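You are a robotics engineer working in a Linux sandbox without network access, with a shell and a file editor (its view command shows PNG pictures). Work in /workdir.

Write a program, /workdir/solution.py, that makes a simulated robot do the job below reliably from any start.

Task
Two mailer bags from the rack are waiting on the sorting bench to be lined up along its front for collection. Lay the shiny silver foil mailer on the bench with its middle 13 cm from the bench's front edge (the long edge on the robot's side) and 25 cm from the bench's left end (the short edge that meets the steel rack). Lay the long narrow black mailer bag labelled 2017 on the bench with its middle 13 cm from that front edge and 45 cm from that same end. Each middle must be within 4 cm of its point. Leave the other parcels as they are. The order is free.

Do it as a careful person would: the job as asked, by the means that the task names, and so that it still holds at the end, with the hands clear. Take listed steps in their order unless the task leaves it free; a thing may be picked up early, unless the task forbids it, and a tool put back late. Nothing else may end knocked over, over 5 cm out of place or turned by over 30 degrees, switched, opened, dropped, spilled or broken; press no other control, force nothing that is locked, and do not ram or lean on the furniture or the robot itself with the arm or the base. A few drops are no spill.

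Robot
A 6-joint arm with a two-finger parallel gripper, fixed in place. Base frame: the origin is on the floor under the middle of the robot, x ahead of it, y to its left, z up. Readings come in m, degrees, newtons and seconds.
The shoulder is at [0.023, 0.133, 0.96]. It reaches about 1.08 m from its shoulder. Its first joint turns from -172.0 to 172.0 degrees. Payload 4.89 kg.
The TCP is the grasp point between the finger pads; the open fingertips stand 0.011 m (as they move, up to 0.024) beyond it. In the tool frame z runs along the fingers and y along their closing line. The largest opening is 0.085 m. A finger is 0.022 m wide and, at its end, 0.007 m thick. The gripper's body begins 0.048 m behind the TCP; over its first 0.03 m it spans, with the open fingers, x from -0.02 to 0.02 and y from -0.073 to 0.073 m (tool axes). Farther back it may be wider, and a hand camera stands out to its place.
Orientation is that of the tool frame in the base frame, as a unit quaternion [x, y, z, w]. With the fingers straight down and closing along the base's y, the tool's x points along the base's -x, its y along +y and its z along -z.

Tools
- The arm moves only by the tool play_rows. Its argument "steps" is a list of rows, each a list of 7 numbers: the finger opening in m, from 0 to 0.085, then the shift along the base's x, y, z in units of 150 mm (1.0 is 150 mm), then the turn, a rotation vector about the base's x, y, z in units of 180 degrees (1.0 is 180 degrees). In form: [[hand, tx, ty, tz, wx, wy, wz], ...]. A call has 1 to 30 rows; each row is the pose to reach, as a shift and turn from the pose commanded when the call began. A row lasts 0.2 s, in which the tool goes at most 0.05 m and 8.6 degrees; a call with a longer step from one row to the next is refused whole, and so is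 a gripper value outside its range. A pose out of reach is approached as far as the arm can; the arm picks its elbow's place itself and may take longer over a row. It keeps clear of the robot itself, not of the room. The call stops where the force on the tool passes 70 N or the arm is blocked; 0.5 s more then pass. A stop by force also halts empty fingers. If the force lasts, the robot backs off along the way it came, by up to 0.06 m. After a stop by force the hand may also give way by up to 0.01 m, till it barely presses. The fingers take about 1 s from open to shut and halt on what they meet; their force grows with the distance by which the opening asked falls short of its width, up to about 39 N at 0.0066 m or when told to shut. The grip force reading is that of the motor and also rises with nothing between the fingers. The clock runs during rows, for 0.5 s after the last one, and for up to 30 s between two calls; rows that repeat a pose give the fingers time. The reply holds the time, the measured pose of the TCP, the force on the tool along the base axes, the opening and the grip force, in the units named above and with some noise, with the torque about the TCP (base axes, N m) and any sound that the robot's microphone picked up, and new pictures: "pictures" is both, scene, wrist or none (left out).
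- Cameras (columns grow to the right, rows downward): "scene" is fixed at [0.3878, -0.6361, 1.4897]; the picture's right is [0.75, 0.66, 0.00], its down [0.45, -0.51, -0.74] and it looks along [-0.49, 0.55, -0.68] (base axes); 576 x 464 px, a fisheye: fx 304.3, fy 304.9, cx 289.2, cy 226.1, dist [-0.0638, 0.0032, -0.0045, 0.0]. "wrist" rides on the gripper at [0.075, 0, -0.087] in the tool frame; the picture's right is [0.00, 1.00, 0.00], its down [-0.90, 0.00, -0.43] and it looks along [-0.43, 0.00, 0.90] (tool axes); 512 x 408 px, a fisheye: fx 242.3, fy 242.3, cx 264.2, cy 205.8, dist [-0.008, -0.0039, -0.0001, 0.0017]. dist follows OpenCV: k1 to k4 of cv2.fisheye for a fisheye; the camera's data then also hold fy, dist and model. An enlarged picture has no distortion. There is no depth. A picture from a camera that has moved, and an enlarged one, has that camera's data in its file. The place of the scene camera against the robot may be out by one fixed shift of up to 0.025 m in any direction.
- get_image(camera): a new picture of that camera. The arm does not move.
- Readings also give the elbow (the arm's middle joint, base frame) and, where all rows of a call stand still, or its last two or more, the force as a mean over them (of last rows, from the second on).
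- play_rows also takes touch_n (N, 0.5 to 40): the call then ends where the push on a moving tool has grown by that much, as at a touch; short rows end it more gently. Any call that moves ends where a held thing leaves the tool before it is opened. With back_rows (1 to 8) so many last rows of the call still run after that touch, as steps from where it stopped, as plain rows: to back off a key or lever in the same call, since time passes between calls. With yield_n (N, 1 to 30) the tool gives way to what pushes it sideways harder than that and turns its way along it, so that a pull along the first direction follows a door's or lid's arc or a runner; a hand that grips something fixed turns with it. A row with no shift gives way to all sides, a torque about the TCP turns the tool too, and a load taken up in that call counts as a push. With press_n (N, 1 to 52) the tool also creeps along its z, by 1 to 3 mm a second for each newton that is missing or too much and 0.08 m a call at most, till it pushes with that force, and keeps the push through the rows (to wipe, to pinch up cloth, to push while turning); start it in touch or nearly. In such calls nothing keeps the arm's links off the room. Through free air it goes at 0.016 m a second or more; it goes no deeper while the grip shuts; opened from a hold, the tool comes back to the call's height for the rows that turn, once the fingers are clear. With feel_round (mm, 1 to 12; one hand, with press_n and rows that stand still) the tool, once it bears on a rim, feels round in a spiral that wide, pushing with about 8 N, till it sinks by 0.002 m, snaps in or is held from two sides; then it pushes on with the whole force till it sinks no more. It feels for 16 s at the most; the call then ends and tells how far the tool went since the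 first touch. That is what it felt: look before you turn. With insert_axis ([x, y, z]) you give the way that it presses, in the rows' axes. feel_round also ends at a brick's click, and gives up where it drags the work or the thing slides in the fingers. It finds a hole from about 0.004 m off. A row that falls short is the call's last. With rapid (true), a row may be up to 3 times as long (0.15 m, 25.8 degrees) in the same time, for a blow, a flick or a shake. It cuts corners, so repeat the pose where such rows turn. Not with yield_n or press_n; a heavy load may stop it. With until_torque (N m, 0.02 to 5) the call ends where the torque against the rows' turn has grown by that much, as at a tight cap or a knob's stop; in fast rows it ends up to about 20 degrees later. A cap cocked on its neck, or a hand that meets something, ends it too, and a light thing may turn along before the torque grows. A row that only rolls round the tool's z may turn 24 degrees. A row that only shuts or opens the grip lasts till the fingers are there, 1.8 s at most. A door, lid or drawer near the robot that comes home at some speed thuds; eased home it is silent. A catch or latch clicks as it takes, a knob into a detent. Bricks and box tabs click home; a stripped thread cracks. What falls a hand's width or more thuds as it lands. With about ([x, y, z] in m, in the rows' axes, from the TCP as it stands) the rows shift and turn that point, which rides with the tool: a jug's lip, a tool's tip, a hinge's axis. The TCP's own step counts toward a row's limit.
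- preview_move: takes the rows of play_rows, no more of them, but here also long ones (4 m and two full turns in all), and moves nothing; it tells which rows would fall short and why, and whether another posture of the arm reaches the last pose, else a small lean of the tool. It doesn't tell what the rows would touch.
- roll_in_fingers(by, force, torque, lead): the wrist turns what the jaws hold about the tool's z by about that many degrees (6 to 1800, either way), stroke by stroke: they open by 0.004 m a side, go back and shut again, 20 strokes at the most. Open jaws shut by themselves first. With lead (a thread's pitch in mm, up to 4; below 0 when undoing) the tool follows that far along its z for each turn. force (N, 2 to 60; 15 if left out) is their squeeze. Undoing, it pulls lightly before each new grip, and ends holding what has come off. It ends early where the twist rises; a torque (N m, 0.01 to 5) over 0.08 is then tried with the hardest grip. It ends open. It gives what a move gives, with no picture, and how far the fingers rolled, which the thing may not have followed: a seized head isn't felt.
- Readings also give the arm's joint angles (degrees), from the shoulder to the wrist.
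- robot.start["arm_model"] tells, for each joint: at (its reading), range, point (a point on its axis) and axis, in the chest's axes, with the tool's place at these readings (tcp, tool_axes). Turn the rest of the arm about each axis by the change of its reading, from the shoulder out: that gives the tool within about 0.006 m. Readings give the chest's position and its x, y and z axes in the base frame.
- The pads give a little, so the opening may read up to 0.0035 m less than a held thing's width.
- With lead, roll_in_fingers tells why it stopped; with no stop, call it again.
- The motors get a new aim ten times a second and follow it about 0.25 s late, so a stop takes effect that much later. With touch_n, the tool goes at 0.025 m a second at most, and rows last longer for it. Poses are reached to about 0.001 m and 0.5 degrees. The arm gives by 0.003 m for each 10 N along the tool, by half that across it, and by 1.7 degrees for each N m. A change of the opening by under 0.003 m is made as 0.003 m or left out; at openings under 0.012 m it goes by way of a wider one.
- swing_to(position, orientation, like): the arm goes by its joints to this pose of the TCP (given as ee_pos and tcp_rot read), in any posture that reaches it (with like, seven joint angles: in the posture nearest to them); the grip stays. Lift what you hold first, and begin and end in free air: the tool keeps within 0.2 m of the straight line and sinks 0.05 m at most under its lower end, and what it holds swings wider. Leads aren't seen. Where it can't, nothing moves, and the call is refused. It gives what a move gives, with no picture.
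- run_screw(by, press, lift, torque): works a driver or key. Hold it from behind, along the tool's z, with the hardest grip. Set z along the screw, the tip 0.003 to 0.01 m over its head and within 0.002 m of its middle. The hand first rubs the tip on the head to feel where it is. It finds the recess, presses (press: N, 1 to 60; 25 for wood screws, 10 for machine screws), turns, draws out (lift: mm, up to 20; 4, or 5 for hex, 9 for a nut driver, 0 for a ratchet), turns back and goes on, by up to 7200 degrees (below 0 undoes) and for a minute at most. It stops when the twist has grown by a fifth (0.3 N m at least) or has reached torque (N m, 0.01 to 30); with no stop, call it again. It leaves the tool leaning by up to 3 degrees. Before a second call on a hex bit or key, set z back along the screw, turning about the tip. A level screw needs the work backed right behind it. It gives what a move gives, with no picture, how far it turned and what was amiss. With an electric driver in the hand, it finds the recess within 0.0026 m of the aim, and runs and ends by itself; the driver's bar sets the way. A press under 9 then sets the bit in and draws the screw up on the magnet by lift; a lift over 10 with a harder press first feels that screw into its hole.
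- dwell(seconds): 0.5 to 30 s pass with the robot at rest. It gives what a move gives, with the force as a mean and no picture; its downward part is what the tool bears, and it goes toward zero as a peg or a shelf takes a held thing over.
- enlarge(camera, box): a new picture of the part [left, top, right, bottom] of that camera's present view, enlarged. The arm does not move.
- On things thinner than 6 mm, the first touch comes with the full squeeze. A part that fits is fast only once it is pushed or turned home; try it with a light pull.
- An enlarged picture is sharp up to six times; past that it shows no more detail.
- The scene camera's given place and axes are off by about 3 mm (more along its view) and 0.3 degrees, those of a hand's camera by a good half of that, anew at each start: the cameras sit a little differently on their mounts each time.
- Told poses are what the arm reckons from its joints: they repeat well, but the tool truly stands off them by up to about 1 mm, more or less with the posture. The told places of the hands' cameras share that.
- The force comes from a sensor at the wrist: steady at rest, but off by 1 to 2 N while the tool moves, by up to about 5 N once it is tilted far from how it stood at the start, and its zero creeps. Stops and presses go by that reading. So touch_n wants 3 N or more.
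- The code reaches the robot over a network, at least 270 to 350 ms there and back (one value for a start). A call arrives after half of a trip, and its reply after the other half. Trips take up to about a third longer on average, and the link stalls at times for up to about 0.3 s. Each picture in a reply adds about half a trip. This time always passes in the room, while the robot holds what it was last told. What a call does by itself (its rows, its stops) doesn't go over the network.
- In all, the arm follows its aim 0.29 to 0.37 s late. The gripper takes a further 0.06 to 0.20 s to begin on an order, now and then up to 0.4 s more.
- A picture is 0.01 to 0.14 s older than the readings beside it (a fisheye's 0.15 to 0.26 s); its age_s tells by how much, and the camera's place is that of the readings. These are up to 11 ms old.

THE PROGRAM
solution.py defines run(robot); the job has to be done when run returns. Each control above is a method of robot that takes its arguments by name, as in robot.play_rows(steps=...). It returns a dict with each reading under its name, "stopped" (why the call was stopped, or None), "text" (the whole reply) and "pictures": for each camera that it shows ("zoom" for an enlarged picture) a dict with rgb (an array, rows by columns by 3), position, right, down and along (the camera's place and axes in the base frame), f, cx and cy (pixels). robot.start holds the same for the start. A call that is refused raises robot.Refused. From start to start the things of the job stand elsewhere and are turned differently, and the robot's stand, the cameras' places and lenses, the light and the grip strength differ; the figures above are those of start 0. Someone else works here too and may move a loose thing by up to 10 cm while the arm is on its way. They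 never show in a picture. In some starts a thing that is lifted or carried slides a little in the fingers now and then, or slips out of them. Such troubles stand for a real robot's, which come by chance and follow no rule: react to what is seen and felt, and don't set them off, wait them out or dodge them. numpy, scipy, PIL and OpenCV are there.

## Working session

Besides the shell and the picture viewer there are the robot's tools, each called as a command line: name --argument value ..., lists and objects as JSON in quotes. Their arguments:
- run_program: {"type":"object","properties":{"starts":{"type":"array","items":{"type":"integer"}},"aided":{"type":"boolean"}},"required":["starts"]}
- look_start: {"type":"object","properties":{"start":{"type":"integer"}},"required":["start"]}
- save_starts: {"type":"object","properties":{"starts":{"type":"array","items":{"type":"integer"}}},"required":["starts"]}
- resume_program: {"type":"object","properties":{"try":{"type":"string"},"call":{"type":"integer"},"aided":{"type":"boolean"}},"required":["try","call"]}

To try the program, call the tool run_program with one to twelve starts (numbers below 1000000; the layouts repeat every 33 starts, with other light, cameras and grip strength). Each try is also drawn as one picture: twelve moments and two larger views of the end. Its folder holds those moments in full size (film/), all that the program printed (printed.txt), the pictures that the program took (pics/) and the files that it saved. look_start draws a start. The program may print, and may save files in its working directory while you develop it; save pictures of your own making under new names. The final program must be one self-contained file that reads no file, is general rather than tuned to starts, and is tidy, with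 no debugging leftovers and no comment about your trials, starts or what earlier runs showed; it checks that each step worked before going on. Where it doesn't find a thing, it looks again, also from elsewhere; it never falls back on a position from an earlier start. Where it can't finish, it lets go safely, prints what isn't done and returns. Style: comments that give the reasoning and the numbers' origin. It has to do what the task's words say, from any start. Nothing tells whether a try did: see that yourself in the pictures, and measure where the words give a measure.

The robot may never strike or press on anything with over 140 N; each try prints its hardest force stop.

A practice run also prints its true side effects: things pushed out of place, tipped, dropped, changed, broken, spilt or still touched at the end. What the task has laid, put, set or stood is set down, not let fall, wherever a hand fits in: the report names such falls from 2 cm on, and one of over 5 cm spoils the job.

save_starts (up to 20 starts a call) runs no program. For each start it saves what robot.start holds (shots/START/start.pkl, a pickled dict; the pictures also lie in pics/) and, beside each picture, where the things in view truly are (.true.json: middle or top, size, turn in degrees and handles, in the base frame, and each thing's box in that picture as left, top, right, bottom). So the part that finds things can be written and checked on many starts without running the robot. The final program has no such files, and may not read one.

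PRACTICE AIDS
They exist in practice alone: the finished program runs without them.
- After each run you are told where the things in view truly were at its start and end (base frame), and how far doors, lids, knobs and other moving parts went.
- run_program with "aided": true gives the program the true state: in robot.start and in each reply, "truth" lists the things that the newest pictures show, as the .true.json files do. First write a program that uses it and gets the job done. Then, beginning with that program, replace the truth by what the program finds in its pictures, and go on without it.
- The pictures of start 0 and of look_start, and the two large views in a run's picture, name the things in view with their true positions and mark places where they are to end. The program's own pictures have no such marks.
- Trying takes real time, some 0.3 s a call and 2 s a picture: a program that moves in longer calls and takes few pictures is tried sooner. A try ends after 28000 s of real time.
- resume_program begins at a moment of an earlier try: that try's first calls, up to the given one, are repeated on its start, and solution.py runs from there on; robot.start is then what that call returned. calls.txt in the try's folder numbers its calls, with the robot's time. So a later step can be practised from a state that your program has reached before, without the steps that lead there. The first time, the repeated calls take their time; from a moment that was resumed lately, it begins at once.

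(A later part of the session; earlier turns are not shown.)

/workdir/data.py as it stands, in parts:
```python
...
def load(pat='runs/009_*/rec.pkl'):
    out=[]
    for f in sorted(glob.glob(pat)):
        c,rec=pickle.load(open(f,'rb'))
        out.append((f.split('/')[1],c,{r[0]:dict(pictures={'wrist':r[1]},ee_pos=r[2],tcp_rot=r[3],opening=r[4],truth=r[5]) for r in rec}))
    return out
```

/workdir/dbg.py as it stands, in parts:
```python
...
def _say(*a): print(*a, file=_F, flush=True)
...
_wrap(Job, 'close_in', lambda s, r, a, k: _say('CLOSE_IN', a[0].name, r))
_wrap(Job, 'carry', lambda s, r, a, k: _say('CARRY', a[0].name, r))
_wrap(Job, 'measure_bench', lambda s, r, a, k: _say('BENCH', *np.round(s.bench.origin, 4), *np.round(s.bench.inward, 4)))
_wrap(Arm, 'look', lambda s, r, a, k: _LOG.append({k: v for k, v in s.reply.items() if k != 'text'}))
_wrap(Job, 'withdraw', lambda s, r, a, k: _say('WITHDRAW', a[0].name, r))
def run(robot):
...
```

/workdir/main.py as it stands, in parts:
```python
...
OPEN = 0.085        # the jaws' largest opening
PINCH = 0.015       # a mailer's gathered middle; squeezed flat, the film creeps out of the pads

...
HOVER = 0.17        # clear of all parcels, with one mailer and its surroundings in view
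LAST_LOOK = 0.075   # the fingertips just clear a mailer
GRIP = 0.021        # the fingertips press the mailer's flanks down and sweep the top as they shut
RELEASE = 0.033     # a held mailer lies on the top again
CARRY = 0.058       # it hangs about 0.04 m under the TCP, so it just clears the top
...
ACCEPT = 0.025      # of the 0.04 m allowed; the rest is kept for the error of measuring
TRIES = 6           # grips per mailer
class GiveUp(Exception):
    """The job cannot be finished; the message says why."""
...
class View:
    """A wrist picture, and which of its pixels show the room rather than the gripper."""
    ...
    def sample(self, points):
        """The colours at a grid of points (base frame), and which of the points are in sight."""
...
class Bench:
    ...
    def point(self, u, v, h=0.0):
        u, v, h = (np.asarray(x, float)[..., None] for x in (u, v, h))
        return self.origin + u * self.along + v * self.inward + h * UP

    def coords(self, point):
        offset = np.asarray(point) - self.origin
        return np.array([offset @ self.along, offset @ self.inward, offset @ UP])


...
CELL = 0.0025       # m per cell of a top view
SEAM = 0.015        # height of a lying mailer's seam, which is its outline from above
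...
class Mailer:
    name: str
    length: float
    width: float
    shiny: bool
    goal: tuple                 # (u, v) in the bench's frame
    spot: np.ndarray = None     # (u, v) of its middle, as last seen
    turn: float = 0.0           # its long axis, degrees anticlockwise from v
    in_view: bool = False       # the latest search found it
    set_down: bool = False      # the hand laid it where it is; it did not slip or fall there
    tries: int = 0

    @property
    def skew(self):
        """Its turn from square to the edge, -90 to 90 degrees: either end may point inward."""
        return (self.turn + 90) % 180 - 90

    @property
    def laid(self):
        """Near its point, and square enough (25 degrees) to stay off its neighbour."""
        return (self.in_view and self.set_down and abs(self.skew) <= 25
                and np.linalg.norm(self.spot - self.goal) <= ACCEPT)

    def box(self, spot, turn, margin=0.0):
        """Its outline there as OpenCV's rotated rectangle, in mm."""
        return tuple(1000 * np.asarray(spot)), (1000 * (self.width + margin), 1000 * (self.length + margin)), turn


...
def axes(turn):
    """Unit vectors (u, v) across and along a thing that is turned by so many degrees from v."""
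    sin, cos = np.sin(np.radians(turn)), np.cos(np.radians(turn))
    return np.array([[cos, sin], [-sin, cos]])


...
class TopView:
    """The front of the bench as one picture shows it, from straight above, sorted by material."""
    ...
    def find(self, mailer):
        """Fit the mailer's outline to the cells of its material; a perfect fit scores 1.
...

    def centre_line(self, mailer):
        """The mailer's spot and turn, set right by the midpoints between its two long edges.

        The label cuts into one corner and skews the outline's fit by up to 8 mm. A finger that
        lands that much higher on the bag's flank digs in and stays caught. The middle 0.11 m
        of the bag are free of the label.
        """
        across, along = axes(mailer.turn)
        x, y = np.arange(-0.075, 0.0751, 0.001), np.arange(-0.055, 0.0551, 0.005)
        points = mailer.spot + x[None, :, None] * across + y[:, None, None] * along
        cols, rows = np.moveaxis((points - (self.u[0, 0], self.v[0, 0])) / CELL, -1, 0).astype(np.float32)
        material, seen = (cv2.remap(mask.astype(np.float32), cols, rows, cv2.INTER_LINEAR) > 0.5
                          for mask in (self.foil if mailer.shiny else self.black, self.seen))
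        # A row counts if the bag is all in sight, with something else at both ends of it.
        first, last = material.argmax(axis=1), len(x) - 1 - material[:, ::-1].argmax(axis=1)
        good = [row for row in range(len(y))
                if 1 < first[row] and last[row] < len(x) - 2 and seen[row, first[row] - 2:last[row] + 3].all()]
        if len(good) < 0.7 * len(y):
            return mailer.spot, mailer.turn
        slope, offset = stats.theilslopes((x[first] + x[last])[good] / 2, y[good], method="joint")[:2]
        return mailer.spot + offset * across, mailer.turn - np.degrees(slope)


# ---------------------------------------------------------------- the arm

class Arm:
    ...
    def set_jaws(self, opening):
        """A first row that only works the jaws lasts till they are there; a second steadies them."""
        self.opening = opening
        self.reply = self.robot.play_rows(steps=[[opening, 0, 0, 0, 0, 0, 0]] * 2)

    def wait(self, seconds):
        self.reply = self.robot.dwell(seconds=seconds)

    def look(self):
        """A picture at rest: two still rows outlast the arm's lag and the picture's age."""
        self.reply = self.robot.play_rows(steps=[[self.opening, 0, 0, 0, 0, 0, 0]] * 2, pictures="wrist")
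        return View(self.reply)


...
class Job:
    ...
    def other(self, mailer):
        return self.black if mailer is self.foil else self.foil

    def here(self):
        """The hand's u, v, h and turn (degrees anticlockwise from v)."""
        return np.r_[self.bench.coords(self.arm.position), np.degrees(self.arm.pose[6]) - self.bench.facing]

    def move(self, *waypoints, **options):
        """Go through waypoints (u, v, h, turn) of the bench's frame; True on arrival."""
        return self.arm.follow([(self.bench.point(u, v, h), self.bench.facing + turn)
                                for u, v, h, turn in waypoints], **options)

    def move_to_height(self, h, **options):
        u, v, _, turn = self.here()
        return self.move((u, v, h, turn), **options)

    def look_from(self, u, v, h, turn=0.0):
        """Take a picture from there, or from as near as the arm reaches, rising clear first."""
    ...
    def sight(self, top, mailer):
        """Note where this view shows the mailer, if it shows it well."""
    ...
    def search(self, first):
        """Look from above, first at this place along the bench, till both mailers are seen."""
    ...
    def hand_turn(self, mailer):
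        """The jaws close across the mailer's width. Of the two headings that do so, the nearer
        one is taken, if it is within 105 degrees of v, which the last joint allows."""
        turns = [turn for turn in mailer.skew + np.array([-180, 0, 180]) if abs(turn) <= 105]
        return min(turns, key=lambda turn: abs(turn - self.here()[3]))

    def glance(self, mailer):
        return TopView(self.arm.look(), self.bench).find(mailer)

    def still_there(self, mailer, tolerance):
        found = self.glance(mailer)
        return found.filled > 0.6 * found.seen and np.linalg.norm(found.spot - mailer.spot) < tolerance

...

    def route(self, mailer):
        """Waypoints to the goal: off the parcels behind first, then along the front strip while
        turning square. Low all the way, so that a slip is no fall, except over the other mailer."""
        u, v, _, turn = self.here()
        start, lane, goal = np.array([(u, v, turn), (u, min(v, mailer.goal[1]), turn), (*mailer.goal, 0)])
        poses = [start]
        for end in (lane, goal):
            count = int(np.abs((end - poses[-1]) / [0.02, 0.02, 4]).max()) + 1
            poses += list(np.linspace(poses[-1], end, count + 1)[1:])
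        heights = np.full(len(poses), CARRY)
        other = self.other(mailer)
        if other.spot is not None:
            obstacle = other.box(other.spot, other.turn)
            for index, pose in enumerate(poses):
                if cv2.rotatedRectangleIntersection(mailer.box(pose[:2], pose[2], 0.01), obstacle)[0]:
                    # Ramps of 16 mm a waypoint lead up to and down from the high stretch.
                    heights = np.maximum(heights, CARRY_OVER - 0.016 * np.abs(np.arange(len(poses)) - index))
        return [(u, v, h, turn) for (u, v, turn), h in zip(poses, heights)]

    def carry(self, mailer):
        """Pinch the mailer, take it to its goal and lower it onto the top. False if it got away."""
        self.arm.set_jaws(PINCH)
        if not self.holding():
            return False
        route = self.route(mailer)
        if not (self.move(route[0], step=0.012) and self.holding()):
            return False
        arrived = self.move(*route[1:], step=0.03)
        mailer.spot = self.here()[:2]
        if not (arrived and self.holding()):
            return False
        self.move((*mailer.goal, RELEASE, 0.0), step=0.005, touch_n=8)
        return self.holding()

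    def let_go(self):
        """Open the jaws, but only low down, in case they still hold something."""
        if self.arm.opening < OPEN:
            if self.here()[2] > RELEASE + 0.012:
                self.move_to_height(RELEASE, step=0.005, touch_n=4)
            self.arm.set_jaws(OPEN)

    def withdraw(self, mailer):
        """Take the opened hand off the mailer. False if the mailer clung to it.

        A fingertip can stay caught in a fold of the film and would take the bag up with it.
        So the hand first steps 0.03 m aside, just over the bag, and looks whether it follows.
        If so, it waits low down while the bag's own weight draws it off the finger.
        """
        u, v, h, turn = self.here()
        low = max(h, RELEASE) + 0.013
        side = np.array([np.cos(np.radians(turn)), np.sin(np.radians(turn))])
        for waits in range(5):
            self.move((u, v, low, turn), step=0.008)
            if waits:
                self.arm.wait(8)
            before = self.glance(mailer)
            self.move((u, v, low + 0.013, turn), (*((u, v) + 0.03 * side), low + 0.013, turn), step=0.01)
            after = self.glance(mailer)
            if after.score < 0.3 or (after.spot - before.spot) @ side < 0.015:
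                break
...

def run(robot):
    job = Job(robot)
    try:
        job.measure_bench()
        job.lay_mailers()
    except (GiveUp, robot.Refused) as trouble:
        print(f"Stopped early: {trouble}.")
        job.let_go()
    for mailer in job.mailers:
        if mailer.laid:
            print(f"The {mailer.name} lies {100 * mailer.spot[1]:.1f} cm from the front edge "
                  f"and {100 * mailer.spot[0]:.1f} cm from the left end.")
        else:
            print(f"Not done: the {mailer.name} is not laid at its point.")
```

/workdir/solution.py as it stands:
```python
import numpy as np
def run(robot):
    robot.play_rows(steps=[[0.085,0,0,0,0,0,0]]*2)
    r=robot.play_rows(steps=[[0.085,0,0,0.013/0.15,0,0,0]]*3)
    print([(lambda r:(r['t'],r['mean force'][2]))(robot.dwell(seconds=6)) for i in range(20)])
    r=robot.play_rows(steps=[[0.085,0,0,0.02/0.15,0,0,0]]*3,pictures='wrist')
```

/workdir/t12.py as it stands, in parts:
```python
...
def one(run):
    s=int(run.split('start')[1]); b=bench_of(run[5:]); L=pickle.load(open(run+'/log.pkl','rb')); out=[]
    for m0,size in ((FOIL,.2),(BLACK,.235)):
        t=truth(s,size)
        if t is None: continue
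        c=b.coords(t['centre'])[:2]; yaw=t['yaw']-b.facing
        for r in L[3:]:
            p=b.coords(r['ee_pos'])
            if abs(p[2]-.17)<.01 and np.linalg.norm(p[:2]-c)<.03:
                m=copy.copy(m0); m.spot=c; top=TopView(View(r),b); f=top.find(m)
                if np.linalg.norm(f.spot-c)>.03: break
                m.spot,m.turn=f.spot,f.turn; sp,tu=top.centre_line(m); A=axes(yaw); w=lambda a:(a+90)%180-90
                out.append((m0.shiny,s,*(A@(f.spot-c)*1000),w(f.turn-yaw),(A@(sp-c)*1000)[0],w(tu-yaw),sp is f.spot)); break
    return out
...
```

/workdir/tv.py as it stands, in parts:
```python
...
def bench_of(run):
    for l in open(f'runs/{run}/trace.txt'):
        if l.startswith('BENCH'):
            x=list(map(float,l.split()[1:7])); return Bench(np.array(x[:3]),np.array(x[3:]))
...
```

View /workdir/pics/a.png

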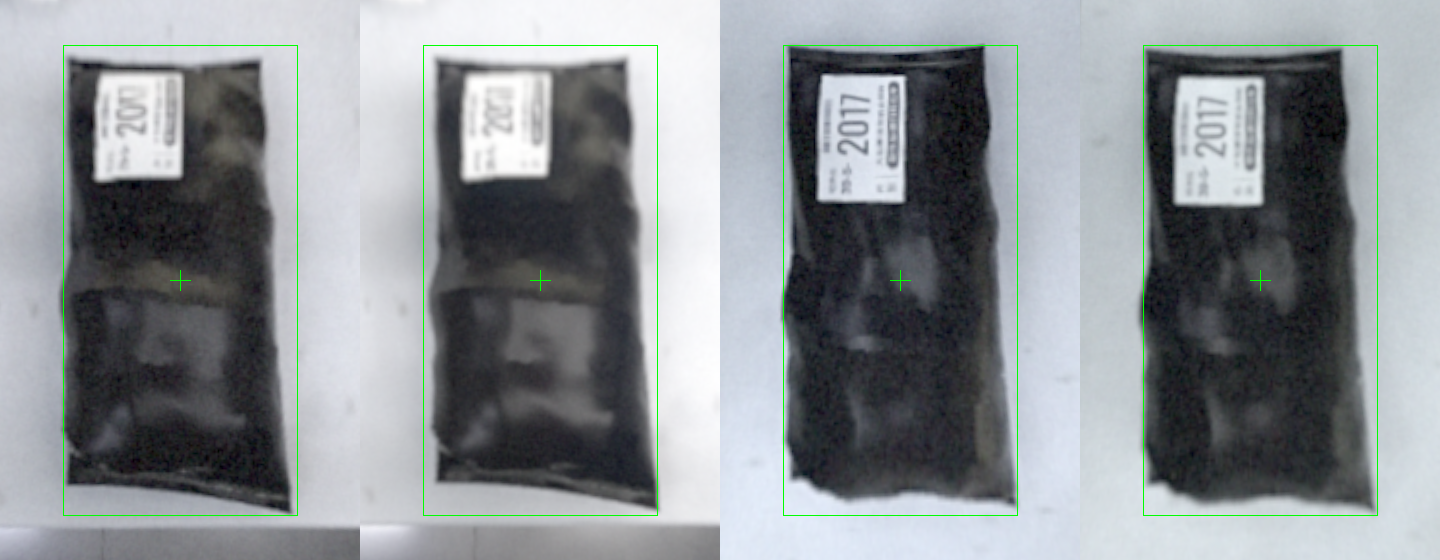

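resume_program --try "016_start58" --call 45

```text
start 58: the program ran to its end; ended at 236 s after 23 calls; force stops 0; side effects: none; picture: runs/017_start58/film.png
truly, at the start (base frame, m): foil mailer middle [0.863, 0.228, 0.799], turned 45.0 degrees; sorting bench front top [0.859, 0.223, 0.78], turned -45.0 degrees; mailer bag middle [0.725, 0.343, 0.805], turned 41.0 degrees
truly, at the end (base frame, m): foil mailer middle [0.434, 0.648, 0.795]; sorting bench front top [0.859, 0.223, 0.78], turned -45.0 degrees; mailer bag middle [0.6, 0.477, 0.798]; mailer bag middle [0.668, 0.762, 0.809], turned -45.0 degrees; mailer bag middle [0.828, 0.632, 0.807], turned -45.0 degrees; mailer bag middle [0.518, 0.918, 0.801], turned -45.0 degrees
[(105.0, -1.1), (111.8, -0.98), (118.7, -0.98), (125.4, -1.01), (132.2, -0.98), (139.1, -0.98), (145.8, -0.93), (152.6, -0.85), (159.4, -0.87), (166.3, -0.96), (173.1, -0.99), (179.9, -0.57), (186.7, 0.33), (193.4, 0.34), (200.3, 0.38), (207.0, 0.37), (213.8, 0.4), (220.6, 0.4), (227.4, 0.41), (234.2, 0.45)]
```

```bash
cd /workdir && python3 - <<'E'
s=open('main.py').read()
old=s[s.index('    def centre_line(self, mailer):'):s.index('# ---------------------------------------------------------------- the arm')]
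new='''    def centred(self, mailer):
        """The mailer's spot and turn, set right by its two long edges where they are in sight.

        The label cuts into one corner and skews the outline's fit by up to 8 mm and 5 degrees.
        A finger that lands that much higher on the bag's flank digs in and stays caught.
        """
        x, y = np.arange(-75, 76) / 1000, np.arange(-120, 121, 3) / 1000
        points = mailer.spot + np.dstack(np.meshgrid(x, y)) @ axes(mailer.turn)
        cols, rows = np.moveaxis((points - (self.u[0, 0], self.v[0, 0])) / CELL, -1, 0).astype(np.float32)
        material, seen = (cv2.remap(mask.astype(np.float32), cols, rows, cv2.INTER_LINEAR) > 0.5
                          for mask in (self.foil if mailer.shiny else self.black, self.seen))
        # A cross-section counts if it is all in sight and ends on both sides.
        first, last = material.argmax(axis=1), len(x) - 1 - material[:, ::-1].argmax(axis=1)
        whole = np.array([1 < a and b < len(x) - 2 and row[a - 2:b + 3].all()
                          for row, a, b in zip(seen, first, last)])
        # The middle 0.11 m are free of the label and give the direction; the outermost points
        # to either side of that direction give the middle.
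        inner = np.abs(y) < 0.055
        if whole[inner].mean() < 0.7:
            return mailer.spot, mailer.turn
        slope = stats.theilslopes((x[first] + x[last])[whole & inner] / 2, y[whole & inner])[0]
        offset = ((x[first] - slope * y)[whole].min() + (x[last] - slope * y)[whole].max()) / 2
        return mailer.spot + offset * axes(mailer.turn)[0], mailer.turn - np.degrees(slope)


'''
s=s.replace(old,new)
open('main.py','w').write(s)
E
sed -i 's/top.centre_line(m)/top.centred(m)/' t12.py; python3 t12.py
```

```text
foil 36 unrefined 0.0
  fit across   mean 1.1 sd 2.6 min -3.3 max 9.1
  along        mean -1.3 sd 3.1 min -6.3 max 7.1
  turn         mean -3.3 sd 1.5 min -8.1 max 0.1
  line across  mean 1.4 sd 2.3 min -2.2 max 7.5
  turn         mean -2.3 sd 0.9 min -5.2 max -0.8
black 32 unrefined 0.0
  fit across   mean -3.2 sd 2.9 min -8.9 max 3.0
  along        mean -3.1 sd 3.2 min -10.1 max 4.2
  turn         mean 2.0 sd 1.5 min -0.1 max 4.2
  line across  mean -1.5 sd 1.8 min -4.1 max 2.5
  turn         mean 0.6 sd 0.4 min -0.1 max 1.4
```

```bash
cd /workdir && python3 tv.py 016_start67:t51.4,t55.2,t78.7
```

```text
(no output)
```

View /workdir/pics/a.png

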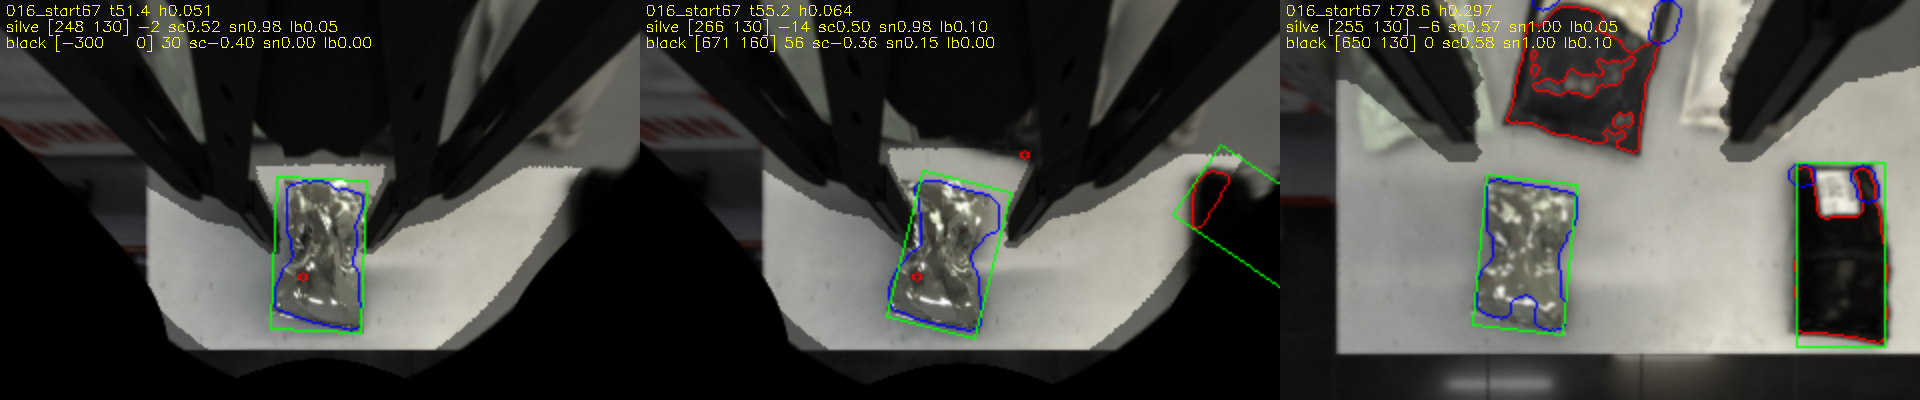

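```bash
cd /workdir && cat > t14.py <<'E'
import glob,re,pickle,numpy as np,sys
from main import *
from tv import bench_of
from multiprocessing import Pool
def profile(view,bench,hand):
    x,y=np.meshgrid(np.arange(-0.12,0.12,CELL),np.arange(-0.09,-0.02,CELL))
    p=hand[:2]+np.dstack([x,y])@axes(hand[3])
    rgb,seen=view.sample(bench.point(p[...,0],p[...,1],0.02))
    light=np.log(rgb.mean(axis=2)+5)
    light=ndimage.grey_opening(light,7)
    seen=ndimage.binary_erosion(seen&(p[...,1]>0.025),np.ones((1,9)))
    return ndimage.gaussian_filter(light,2,order=(0,1))*seen
def match(a,b):
    c=np.array([(np.roll(a,k,axis=1)*b).sum() for k in range(-24,25)])/np.sqrt((a*a).sum()*(b*b).sum())
    return (c.argmax()-24)*2.5,c.max(),c[22:27].max()
def one(run):
    b=bench_of(run[5:]); L=pickle.load(open(run+'/log.pkl','rb')); out=[]
    for A,B in zip(L,L[1:]):
        pa,pb=b.coords(A['ee_pos']),b.coords(B['ee_pos'])
        if .04<pa[2]<.062 and .025<np.linalg.norm((pa-pb)[:2])<.055 and pb[2]<.072 and pa[2]<=pb[2]+.003:
            hand=np.r_[pa,np.degrees(np.arctan2(*Rotation.from_quat(A['tcp_rot']).apply([-1,0,0])[1::-1]))-b.facing]
            out.append((run[5:],A['t'],'F' if pa[0]<.35 else 'B',*match(profile(View(A),b,hand),profile(View(B),b,hand))))
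    return out
if __name__=='__main__':
    R=[x for o in Pool(4).map(one,sorted(glob.glob(sys.argv[1]))) for x in o]
    for k in 'FB':
        X=sorted([r for r in R if r[2]==k],key=lambda r:r[5]); print(k,len(X))
        for r in X[:9]: print('  ',r[0],r[1],'shift',r[3],'best %.2f at0 %.2f'%r[4:])
        print('  rest shifts',sorted(set(r[3] for r in X[9:])))
E
python3 t14.py 'runs/01[56]*'
```

```text
F 27
   015_start53 64.2 shift 0.0 best 0.65 at0 0.65
   016_start67 51.4 shift 2.5 best 0.75 at0 0.75
   015_start56 47.8 shift 2.5 best 0.76 at0 0.76
   016_start57 50.1 shift 0.0 best 0.76 at0 0.76
   016_start67 67.9 shift 2.5 best 0.76 at0 0.76
   016_start67 104.6 shift 0.0 best 0.76 at0 0.76
   015_start50 47.2 shift 0.0 best 0.81 at0 0.81
   016_start65 60.4 shift 2.5 best 0.81 at0 0.81
   015_start51 46.4 shift 2.5 best 0.81 at0 0.81
  rest shifts [np.float64(0.0), np.float64(2.5)]
B 34
   015_start48 109.0 shift 30.0 best 0.82 at0 0.03
   016_start58 115.8 shift 32.5 best 0.74 at0 0.06
   016_start58 99.4 shift -10.0 best 0.41 at0 0.39
   015_start48 126.1 shift 17.5 best 0.56 at0 0.43
   015_start48 92.2 shift 12.5 best 0.56 at0 0.47
   015_start48 143.0 shift 2.5 best 0.89 at0 0.89
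   016_start68 82.1 shift 0.0 best 0.96 at0 0.96
   016_start60 98.2 shift 0.0 best 0.96 at0 0.96
   016_start58 151.8 shift 0.0 best 0.96 at0 0.96
  rest shifts [np.float64(0.0), np.float64(2.5)]
```

```bash
cd /workdir && python3 - <<'E'
s=open('main.py').read()
s=s.replace('PINCH = 0.015 ','PINCH = 0.018 ').replace('GRIP = 0.021 ','GRIP = 0.026 ').replace('RELEASE = 0.033 ','RELEASE = 0.039 ')
s=s.replace('''    set_down: bool = False      # the hand laid it where it is; it did not slip or fall there
''','')
s=s.replace('''        return (self.in_view and self.set_down and abs(self.skew) <= 25
                and np.linalg.norm(self.spot - self.goal) <= ACCEPT)
''','''        return self.in_view and abs(self.skew) <= 25 and np.linalg.norm(self.spot - self.goal) <= ACCEPT
''')
s=s.replace('''# ---------------------------------------------------------------- the arm
''','''def flank_edges(view, bench, spot, turn):
    """How brightness changes across a mailer held at `spot`, on the half that no finger hides."""
    offsets = np.dstack(np.meshgrid(np.arange(-0.12, 0.12, CELL), np.arange(-0.09, -0.02, CELL)))
    u, v = np.moveaxis(spot + offsets @ axes(turn), -1, 0)
    rgb, seen = view.sample(bench.point(u, v, SEAM))
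    seen = ndimage.binary_erosion(seen & (np.minimum(u, v) > 0.025), np.ones((1, 9)))
    # Glints and the hand's shadow move with the hand. The opening takes out the first; the
    # second is soft, about 0.013 a cell where the foil's edge gives 0.08.
    light = ndimage.grey_opening(np.log(rgb.mean(axis=2) + 5), 7)
    slope = ndimage.gaussian_filter(light, 2, order=(0, 1))
    return (slope - np.clip(slope, -0.02, 0.02)) * seen


def shifted(before, after):
    """Whether two such maps match best at a shift of over 5 mm, which parallax cannot give."""
    shifts = np.arange(-24, 25)
    match = np.array([(np.roll(before, shift, axis=1) * after).sum() for shift in shifts])
    return match[np.abs(shifts) <= 2].max() < match.max()


# ---------------------------------------------------------------- the arm
''')
old=s[s.index('    def glance(self, mailer):'):s.index('    def route(self, mailer):')]
new='''    def still_there(self, mailer):
        """Seen from close by, the bag's ends are partly hidden: only the fit across it is exact."""
        found = TopView(self.arm.look(), self.bench).find(mailer)
        across, along = np.abs(axes(mailer.turn) @ (found.spot - mailer.spot))
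        return found.filled > 0.6 * found.seen and across < 0.018 and along < 0.045

    def close_in(self, mailer):
        """Press the open fingers onto the mailer's middle. It can be moved while the hand is on
        its way, so it is looked at from close above, at the last moment and once in touch."""
        for _ in range(4):
            aim = mailer.spot
            top = TopView(self.look_from(*aim, HOVER, self.hand_turn(mailer)), self.bench)
            if not self.sight(top, mailer):
                return False
            self.sight(top, self.other(mailer))
            if np.linalg.norm(mailer.spot - aim) > 0.03:
                continue
            mailer.spot, mailer.turn = top.centred(mailer)
            turn = self.hand_turn(mailer)
            if not self.move((*mailer.spot, HOVER - 0.03, turn), (*mailer.spot, LAST_LOOK, turn), step=0.025):
                return False
            if not self.still_there(mailer):
                continue
            self.move((*mailer.spot, GRIP, turn), step=0.005, touch_n=12)
            if self.here()[2] < GRIP + 0.03 and self.still_there(mailer):
                return True
        return False

    def holding(self):
        """Empty jaws read up to 0.3 N, gathered film 2 N and more. A slack grip is renewed once."""
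        if self.arm.reply["grasp_force"] < 2:
            self.arm.set_jaws(max(self.arm.opening - 0.005, 0.012))
        return self.arm.reply["grasp_force"] > 0.8

'''
s=s.replace(old,new)
old=s[s.index('    def carry(self, mailer):'):s.index('def run(robot):')]
new='''    def carry(self, mailer):
        """Pinch the mailer, take it to its goal and lower it onto the top, unless it gets away."""
        self.arm.set_jaws(PINCH)
        if not self.holding():
            return
        route = self.route(mailer)
        if not (self.move(route[0], step=0.012) and self.holding()):
            return
        arrived = self.move(*route[1:], step=0.03)
        mailer.spot = self.here()[:2]
        if arrived and self.holding():
            self.move((*mailer.goal, RELEASE, 0.0), step=0.005, touch_n=8)

    def let_go(self):
        """Open the jaws, but only low down, in case they still hold something."""
        if self.arm.opening < OPEN:
            if self.here()[2] > RELEASE + 0.012:
                self.move_to_height(RELEASE, step=0.005, touch_n=4)
            self.arm.set_jaws(OPEN)

    def withdraw(self, mailer):
        """Take the opened hand off the mailer.

        A fingertip can stay caught in a fold of the film and would take the bag up with it.
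        So the hand steps 0.03 m aside just over the bag, then back and a little higher, and
        looks whether the bag follows. If it does, the hand waits low down while the bag's own
        weight draws it off the finger, which can take minutes.
        """
        *spot, h, turn = self.here()
        aside = spot + 0.03 * axes(turn)[0]
        low = max(h, RELEASE) + 0.013

        def edges_from(place, height):
            self.move((*place, height, turn), step=0.01)
            return flank_edges(self.arm.look(), self.bench, spot, turn)

        for _ in range(20):
            first, second = edges_from(spot, low + 0.01), edges_from(aside, low + 0.01)
            if not shifted(first, second) and not shifted(second, edges_from(spot, low + 0.028)):
                return
            self.move((*spot, low, turn), step=0.01)
            self.arm.wait(15)
        raise GiveUp(f"the {mailer.name} does not come off the fingers")

    def lay_mailers(self):
        """The foil goes first: its point is the farther, so nothing passes over a laid mailer."""
        self.search(0.7)
        while True:
            waiting = [m for m in self.mailers if m.in_view and not m.laid and m.tries < TRIES]
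            if not waiting:
                return
            mailer = waiting[0]
            mailer.tries += 1
            mailer.in_view = False
            if self.close_in(mailer):
                self.carry(mailer)
                self.let_go()
                self.withdraw(mailer)
            # Near the goals, the view from between them measures both.
            u = self.here()[0]
            self.search(0.35 if u < 0.55 else min(u, 0.85))


'''
s=s.replace(old,new)
open('main.py','w').write(s)
d=open('dbg.py').read()
d=d.replace("_say('CARRY', a[0].name, r)","_say('CARRY', a[0].name, s.here()[2] < .05 and s.arm.reply['grasp_force'] > .8)").replace("_say('WITHDRAW', a[0].name, r)","_say('WITHDRAW', a[0].name)")
d=d.replace("def run(robot):","""_sh = shifted
def shifted(a, b):
    r = _sh(a, b); c = np.array([(np.roll(a, k, axis=1) * b).sum() for k in range(-24, 25)]) / (np.sqrt((a * a).sum() * (b * b).sum()) + 1e-9)
    _say('  SHIFT', r, (c.argmax() - 24) * 2.5, f'{c.max():.2f} {c[22:27].max():.2f} e{np.abs(a).max():.3f}'); return r
def run(robot):""")
open('dbg.py','w').write(d)
E
cat > stats.py <<'E'
"""per-run summary of the pinches"""
import sys,glob,re,numpy as np
for pat in sys.argv[1:]:
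  for run in sorted(glob.glob(f'runs/{pat}*')):
    T=open(run+'/trace.txt').read(); out=[]
    for m in re.finditer(r'CLOSE_IN (\w)[^\n]*True\n(.*?)WITHDRAW [^\n]*\n',T,re.S):
        H=re.findall(r'HOLD \w+ t\S+ at\[[^\]]*\] ln(\d+) op(\S+) gf(\S+) Fz(\S+)',m[2]); ok=re.search(r'CARRY.*True',m[2])
        F=re.search(r'find '+m[1]+r'\w+ +\[ *(-?\d+) +(-?\d+)\] (-?\d+)',T[m.end():]); goal=250 if m[1]=='s' else 450
        S=re.findall(r'SHIFT (\w+) (\S+) (\S+) (\S+)',m[2]); n=sum(x[0]=='True' for x in S)
        out.append(f"{m[1]} gf{H[0][2]}>{H[-1][2]} "+(f"du{int(F[1])-goal:+d}/{F[3]}" if ok else 'LOST')+f" c{min(x[3] for x in S)}"+(f' SNAG{n}' if n else '')+(f' ln{H[0][0]}' if int(H[0][0])>9 else ''))
    print(run.split('start')[1],' | '.join(out), 'CIF' if re.search('CLOSE_IN.*False',T) else '')
E
cat > t15.py <<'E'
from t14 import *
def one(run):
    b=bench_of(run[5:]); L=pickle.load(open(run+'/log.pkl','rb')); out=[]
    for A,B in zip(L,L[1:]):
        pa,pb=b.coords(A['ee_pos']),b.coords(B['ee_pos'])
        if .04<pa[2]<.062 and .025<np.linalg.norm((pa-pb)[:2])<.055 and pb[2]<.072 and pa[2]<=pb[2]+.003:
            turn=np.degrees(np.arctan2(*Rotation.from_quat(A['tcp_rot']).apply([-1,0,0])[1::-1]))-b.facing
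            e=[flank_edges(View(X),b,list(pa[:2]),turn) for X in (A,B)]; out.append((run[5:],A['t'],bool(shifted(*e)),np.abs(e[0]).max()))
    return out
R=[x for o in Pool(4).map(one,sorted(glob.glob('runs/01[56]*'))) for x in o]
print(len(R),[r[:2] for r in R if r[2]],min(r[3] for r in R))
E
python3 t15.py; cat main.py dbg.py > solution.py
```

```text
61 [('015_start48', 92.2), ('015_start48', 109.0), ('015_start48', 126.1), ('016_start58', 99.4), ('016_start58', 115.8)] 0.08488971
```

run_program --starts '[69,70,71,72,73,74,75,76,77,78,79,81]'

```text
start 69: the program ran to its end; ended at 122 s after 56 calls; force stops 0; side effects: none; picture: runs/018_start69/film.png
truly, at the start (base frame, m): foil mailer middle [0.914, 0.326, 0.799], turned 180.0 degrees; sorting bench front top [0.894, 0.329, 0.78], turned -45.0 degrees; mailer bag middle [0.756, 0.469, 0.805], turned 45.0 degrees
truly, at the end (base frame, m): foil mailer middle [0.474, 0.753, 0.795]; sorting bench front top [0.894, 0.329, 0.78], turned -45.0 degrees; mailer bag middle [0.616, 0.612, 0.796]; mailer bag middle [0.704, 0.868, 0.809], turned -45.0 degrees; mailer bag middle [0.863, 0.737, 0.807], turned -45.0 degrees
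truly, parts that move: flat kitchen scale tare button slides from 0 (shut) to 2 (open) mm: -0 at the start, -0 to -0 on the way, -0 at the end
The silver foil mailer lies 13.3 cm from the front edge and 25.3 cm from the left end.
The black mailer 2017 lies 13.3 cm from the front edge and 45.3 cm from the left end.

start 70: the program ran to its end; ended at 121 s after 56 calls; force stops 0; side effects: none; picture: runs/018_start70/film.png
truly, at the start (base frame, m): foil mailer middle [0.934, 0.378, 0.799], turned 143.0 degrees; sorting bench front top [0.894, 0.329, 0.78], turned -45.0 degrees; mailer bag middle [0.756, 0.469, 0.805], turned 45.0 degrees
truly, at the end (base frame, m): foil mailer middle [0.473, 0.757, 0.795]; sorting bench front top [0.894, 0.329, 0.78], turned -45.0 degrees; mailer bag middle [0.618, 0.61, 0.796]; mailer bag middle [0.704, 0.868, 0.809], turned -45.0 degrees; mailer bag middle [0.863, 0.737, 0.807], turned -45.0 degrees
truly, parts that move: flat kitchen scale tare button slides from 0 (shut) to 2 (open) mm: -0 at the start, -0 to -0 on the way, -0 at the end
The silver foil mailer lies 13.3 cm from the front edge and 25.0 cm from the left end.
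The black mailer 2017 lies 13.0 cm from the front edge and 45.7 cm from the left end.

start 71: the program ran to its end; ended at 121 s after 54 calls; force stops 0; side effects: none; picture: runs/018_start71/film.png
truly, at the start (base frame, m): foil mailer middle [0.877, 0.297, 0.799], turned -35.0 degrees; sorting bench front top [0.859, 0.294, 0.78], turned -45.0 degrees; mailer bag middle [0.721, 0.434, 0.805], turned 45.0 degrees
truly, at the end (base frame, m): foil mailer middle [0.438, 0.72, 0.795]; sorting bench front top [0.859, 0.294, 0.78], turned -45.0 degrees; mailer bag middle [0.581, 0.578, 0.796]; mailer bag middle [0.668, 0.833, 0.809], turned -45.0 degrees; mailer bag middle [0.828, 0.702, 0.807], turned -45.0 degrees
truly, parts that move: flat kitchen scale tare button slides from 0 (shut) to 2 (open) mm: -0 at the start, -0 to -0 on the way, -0 at the end
The silver foil mailer lies 13.3 cm from the front edge and 25.2 cm from the left end.
The black mailer 2017 lies 13.3 cm from the front edge and 45.5 cm from the left end.

start 72: the program ran to its end; ended at 103 s after 49 calls; force stops 0; side effects: none; picture: runs/018_start72/film.png
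truly, at the start (base frame, m): foil mailer middle [0.844, 0.286, 0.799], turned 142.0 degrees; sorting bench front top [0.859, 0.293, 0.78], turned -45.0 degrees; mailer bag middle [0.721, 0.433, 0.805], turned 45.0 degrees
truly, at the end (base frame, m): foil mailer middle [0.435, 0.719, 0.795]; sorting bench front top [0.859, 0.293, 0.78], turned -45.0 degrees; mailer bag middle [0.581, 0.572, 0.796]; mailer bag middle [0.668, 0.833, 0.809], turned -45.0 degrees; mailer bag middle [0.828, 0.702, 0.807], turned -45.0 degrees
truly, parts that move: flat kitchen scale tare button slides from 0 (shut) to 2 (open) mm: -0 at the start, -0 to -0 on the way, -0 at the end
The silver foil mailer lies 13.0 cm from the front edge and 25.0 cm from the left end.
The black mailer 2017 lies 13.0 cm from the front edge and 45.7 cm from the left end.

start 73: the program ran to its end; ended at 103 s after 49 calls; force stops 0; side effects: none; picture: runs/018_start73/film.png
truly, at the start (base frame, m): foil mailer middle [0.899, 0.333, 0.799], turned 45.0 degrees; sorting bench front top [0.894, 0.329, 0.78], turned -45.0 degrees; mailer bag middle [0.751, 0.499, 0.805], turned 140.0 degrees
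truly, at the end (base frame, m): foil mailer middle [0.473, 0.753, 0.795]; sorting bench front top [0.894, 0.329, 0.78], turned -45.0 degrees; mailer bag middle [0.615, 0.613, 0.796]; mailer bag middle [0.704, 0.868, 0.809], turned -45.0 degrees; mailer bag middle [0.863, 0.737, 0.807], turned -45.0 degrees
truly, parts that move: flat kitchen scale tare button slides from 0 (shut) to 2 (open) mm: -0 at the start, -0 to -0 on the way, -0 at the end
The silver foil mailer lies 13.0 cm from the front edge and 25.1 cm from the left end.
The black mailer 2017 lies 13.3 cm from the front edge and 45.6 cm from the left end.

start 74: the program ran to its end; ended at 113 s after 54 calls; force stops 0; side effects: none; picture: runs/018_start74/film.png
truly, at the start (base frame, m): foil mailer middle [0.793, 0.298, 0.799], turned 45.0 degrees; sorting bench front top [0.788, 0.293, 0.78], turned -45.0 degrees; mailer bag middle [0.652, 0.457, 0.805], turned 44.0 degrees
truly, at the end (base frame, m): foil mailer middle [0.364, 0.719, 0.795]; sorting bench front top [0.788, 0.293, 0.78], turned -45.0 degrees; mailer bag middle [0.51, 0.575, 0.796]; mailer bag middle [0.598, 0.833, 0.809], turned -45.0 degrees; mailer bag middle [0.757, 0.702, 0.807], turned -45.0 degrees
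The silver foil mailer lies 13.0 cm from the front edge and 25.2 cm from the left end.
The black mailer 2017 lies 13.3 cm from the front edge and 45.7 cm from the left end.

start 75: the program ran to its end; ended at 104 s after 47 calls; force stops 0; side effects: none; picture: runs/018_start75/film.png
truly, at the start (base frame, m): foil mailer middle [0.828, 0.263, 0.799], turned 45.0 degrees; sorting bench front top [0.824, 0.258, 0.78], turned -45.0 degrees; mailer bag middle [0.673, 0.412, 0.805], turned 143.0 degrees
truly, at the end (base frame, m): foil mailer middle [0.397, 0.686, 0.795]; sorting bench front top [0.824, 0.258, 0.78], turned -45.0 degrees; mailer bag middle [0.542, 0.546, 0.796]; mailer bag middle [0.633, 0.797, 0.809], turned -45.0 degrees; mailer bag middle [0.793, 0.667, 0.807], turned -45.0 degrees
The silver foil mailer lies 13.0 cm from the front edge and 24.6 cm from the left end.
The black mailer 2017 lies 13.0 cm from the front edge and 45.4 cm from the left end.

start 76: the program ran to its end; ended at 115 s after 54 calls; force stops 0; side effects: none; picture: runs/018_start76/film.png
truly, at the start (base frame, m): foil mailer middle [0.761, 0.304, 0.799], turned -141.0 degrees; sorting bench front top [0.788, 0.293, 0.78], turned -45.0 degrees; mailer bag middle [0.643, 0.45, 0.805], turned 49.0 degrees
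truly, at the end (base frame, m): foil mailer middle [0.364, 0.717, 0.795]; sorting bench front top [0.788, 0.293, 0.78], turned -45.0 degrees; mailer bag middle [0.51, 0.573, 0.796]; mailer bag middle [0.598, 0.833, 0.809], turned -45.0 degrees; mailer bag middle [0.757, 0.702, 0.807], turned -45.0 degrees
truly, parts that move: flat kitchen scale tare button slides from 0 (shut) to 2 (open) mm: -0 at the start, -0 to -0 on the way, -0 at the end
The silver foil mailer lies 13.0 cm from the front edge and 25.1 cm from the left end.
The black mailer 2017 lies 13.0 cm from the front edge and 45.6 cm from the left end.

start 77: the program ran to its end; ended at 103 s after 47 calls; force stops 0; side effects: none; picture: runs/018_start77/film.png
truly, at the start (base frame, m): foil mailer middle [0.864, 0.298, 0.799], turned 45.0 degrees; sorting bench front top [0.859, 0.293, 0.78], turned -45.0 degrees; mailer bag middle [0.684, 0.437, 0.805], turned 138.0 degrees
truly, at the end (base frame, m): foil mailer middle [0.437, 0.721, 0.795]; sorting bench front top [0.859, 0.293, 0.78], turned -45.0 degrees; mailer bag middle [0.58, 0.577, 0.796]; mailer bag middle [0.668, 0.833, 0.809], turned -45.0 degrees; mailer bag middle [0.828, 0.702, 0.807], turned -45.0 degrees
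The silver foil mailer lies 13.3 cm from the front edge and 24.9 cm from the left end.
The black mailer 2017 lies 13.3 cm from the front edge and 45.9 cm from the left end.

start 78: the program ran to its end; ended at 104 s after 50 calls; force stops 0; side effects: none; picture: runs/018_start78/film.png
truly, at the start (base frame, m): foil mailer middle [0.813, 0.333, 0.799], turned 33.0 degrees; sorting bench front top [0.824, 0.329, 0.78], turned -45.0 degrees; mailer bag middle [0.686, 0.469, 0.805], turned 45.0 degrees
truly, at the end (base frame, m): foil mailer middle [0.398, 0.756, 0.796]; sorting bench front top [0.824, 0.329, 0.78], turned -45.0 degrees; mailer bag middle [0.543, 0.614, 0.796]; mailer bag middle [0.633, 0.868, 0.809], turned -45.0 degrees; mailer bag middle [0.792, 0.738, 0.807], turned -45.0 degrees
The silver foil mailer lies 13.0 cm from the front edge and 24.9 cm from the left end.
The black mailer 2017 lies 13.3 cm from the front edge and 45.4 cm from the left end.

start 79: the program ran to its end; ended at 104 s after 49 calls; force stops 0; side effects: none; picture: runs/018_start79/film.png
truly, at the start (base frame, m): foil mailer middle [0.94, 0.326, 0.799], turned 130.0 degrees; sorting bench front top [0.93, 0.293, 0.78], turned -45.0 degrees; mailer bag middle [0.792, 0.433, 0.805], turned 45.0 degrees
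truly, at the end (base frame, m): foil mailer middle [0.503, 0.717, 0.795]; sorting bench front top [0.93, 0.293, 0.78], turned -45.0 degrees; mailer bag middle [0.649, 0.576, 0.796]; mailer bag middle [0.739, 0.833, 0.809], turned -45.0 degrees; mailer bag middle [0.899, 0.702, 0.807], turned -45.0 degrees
truly, parts that move: flat kitchen scale tare button slides from 0 (shut) to 2 (open) mm: -0 at the start, -0 to -0 on the way, -0 at the end
The silver foil mailer lies 12.8 cm from the front edge and 24.9 cm from the left end.
The black mailer 2017 lies 13.3 cm from the front edge and 45.4 cm from the left end.

start 81: the program ran to its end; ended at 106 s after 49 calls; force stops 0; side effects: none; picture: runs/018_start81/film.png
truly, at the start (base frame, m): foil mailer middle [0.867, 0.38, 0.799], turned 31.0 degrees; mailer bag middle [0.721, 0.504, 0.805], turned 45.0 degrees
truly, at the end (base frame, m): foil mailer middle [0.434, 0.789, 0.795]; sorting bench front top [0.859, 0.364, 0.78], turned -45.0 degrees; mailer bag middle [0.58, 0.648, 0.796]; mailer bag middle [0.668, 0.903, 0.809], turned -45.0 degrees; mailer bag middle [0.828, 0.773, 0.807], turned -45.0 degrees
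The silver foil mailer lies 13.0 cm from the front edge and 25.0 cm from the left end.
The black mailer 2017 lies 13.3 cm from the front edge and 45.5 cm from the left end.
```

```bash
cd /workdir && python3 stats.py 018
```

```text
69 s gf6.2>2.7 du+4/2 c0.73 | b gf6.3>4.1 du+3/-2 c0.98 
70 s gf7.8>3.3 du+1/2 c0.78 ln11 | b gf9.0>5.9 du+7/-2 c0.98 
71 s gf5.9>4.4 du+2/2 c0.83 | b gf7.7>5.3 du+5/0 c0.99 
72 s gf4.3>3.5 du+0/-4 c0.78 | b gf9.7>5.5 du+7/0 c0.98 
73 s gf4.3>2.9 du+3/2 c0.85 | b gf6.9>4.7 du+6/0 c0.93 
74 s gf4.0>2.9 du+1/4 c0.80 | b gf7.7>3.8 du+7/-6 c0.98 
75 s gf2.0>2.2 du-3/-4 c0.79 | b gf3.7>3.4 du+4/6 c0.94 
76 s gf5.4>3.6 du+1/-4 c0.75 | b gf5.5>4.0 du+6/-8 c0.99 
77 s gf7.4>3.9 du-1/0 c0.86 | b gf5.8>4.8 du+9/4 c0.93 
78 s gf3.1>5.0 du-1/2 c0.81 | b gf6.6>4.8 du+4/0 c0.98 
79 s gf7.2>6.3 du+0/2 c0.83 | b gf5.4>3.2 du+4/2 c0.98 
81 s gf7.0>3.6 du+0/2 c0.83 | b gf7.7>3.6 du+5/0 c0.98 
```

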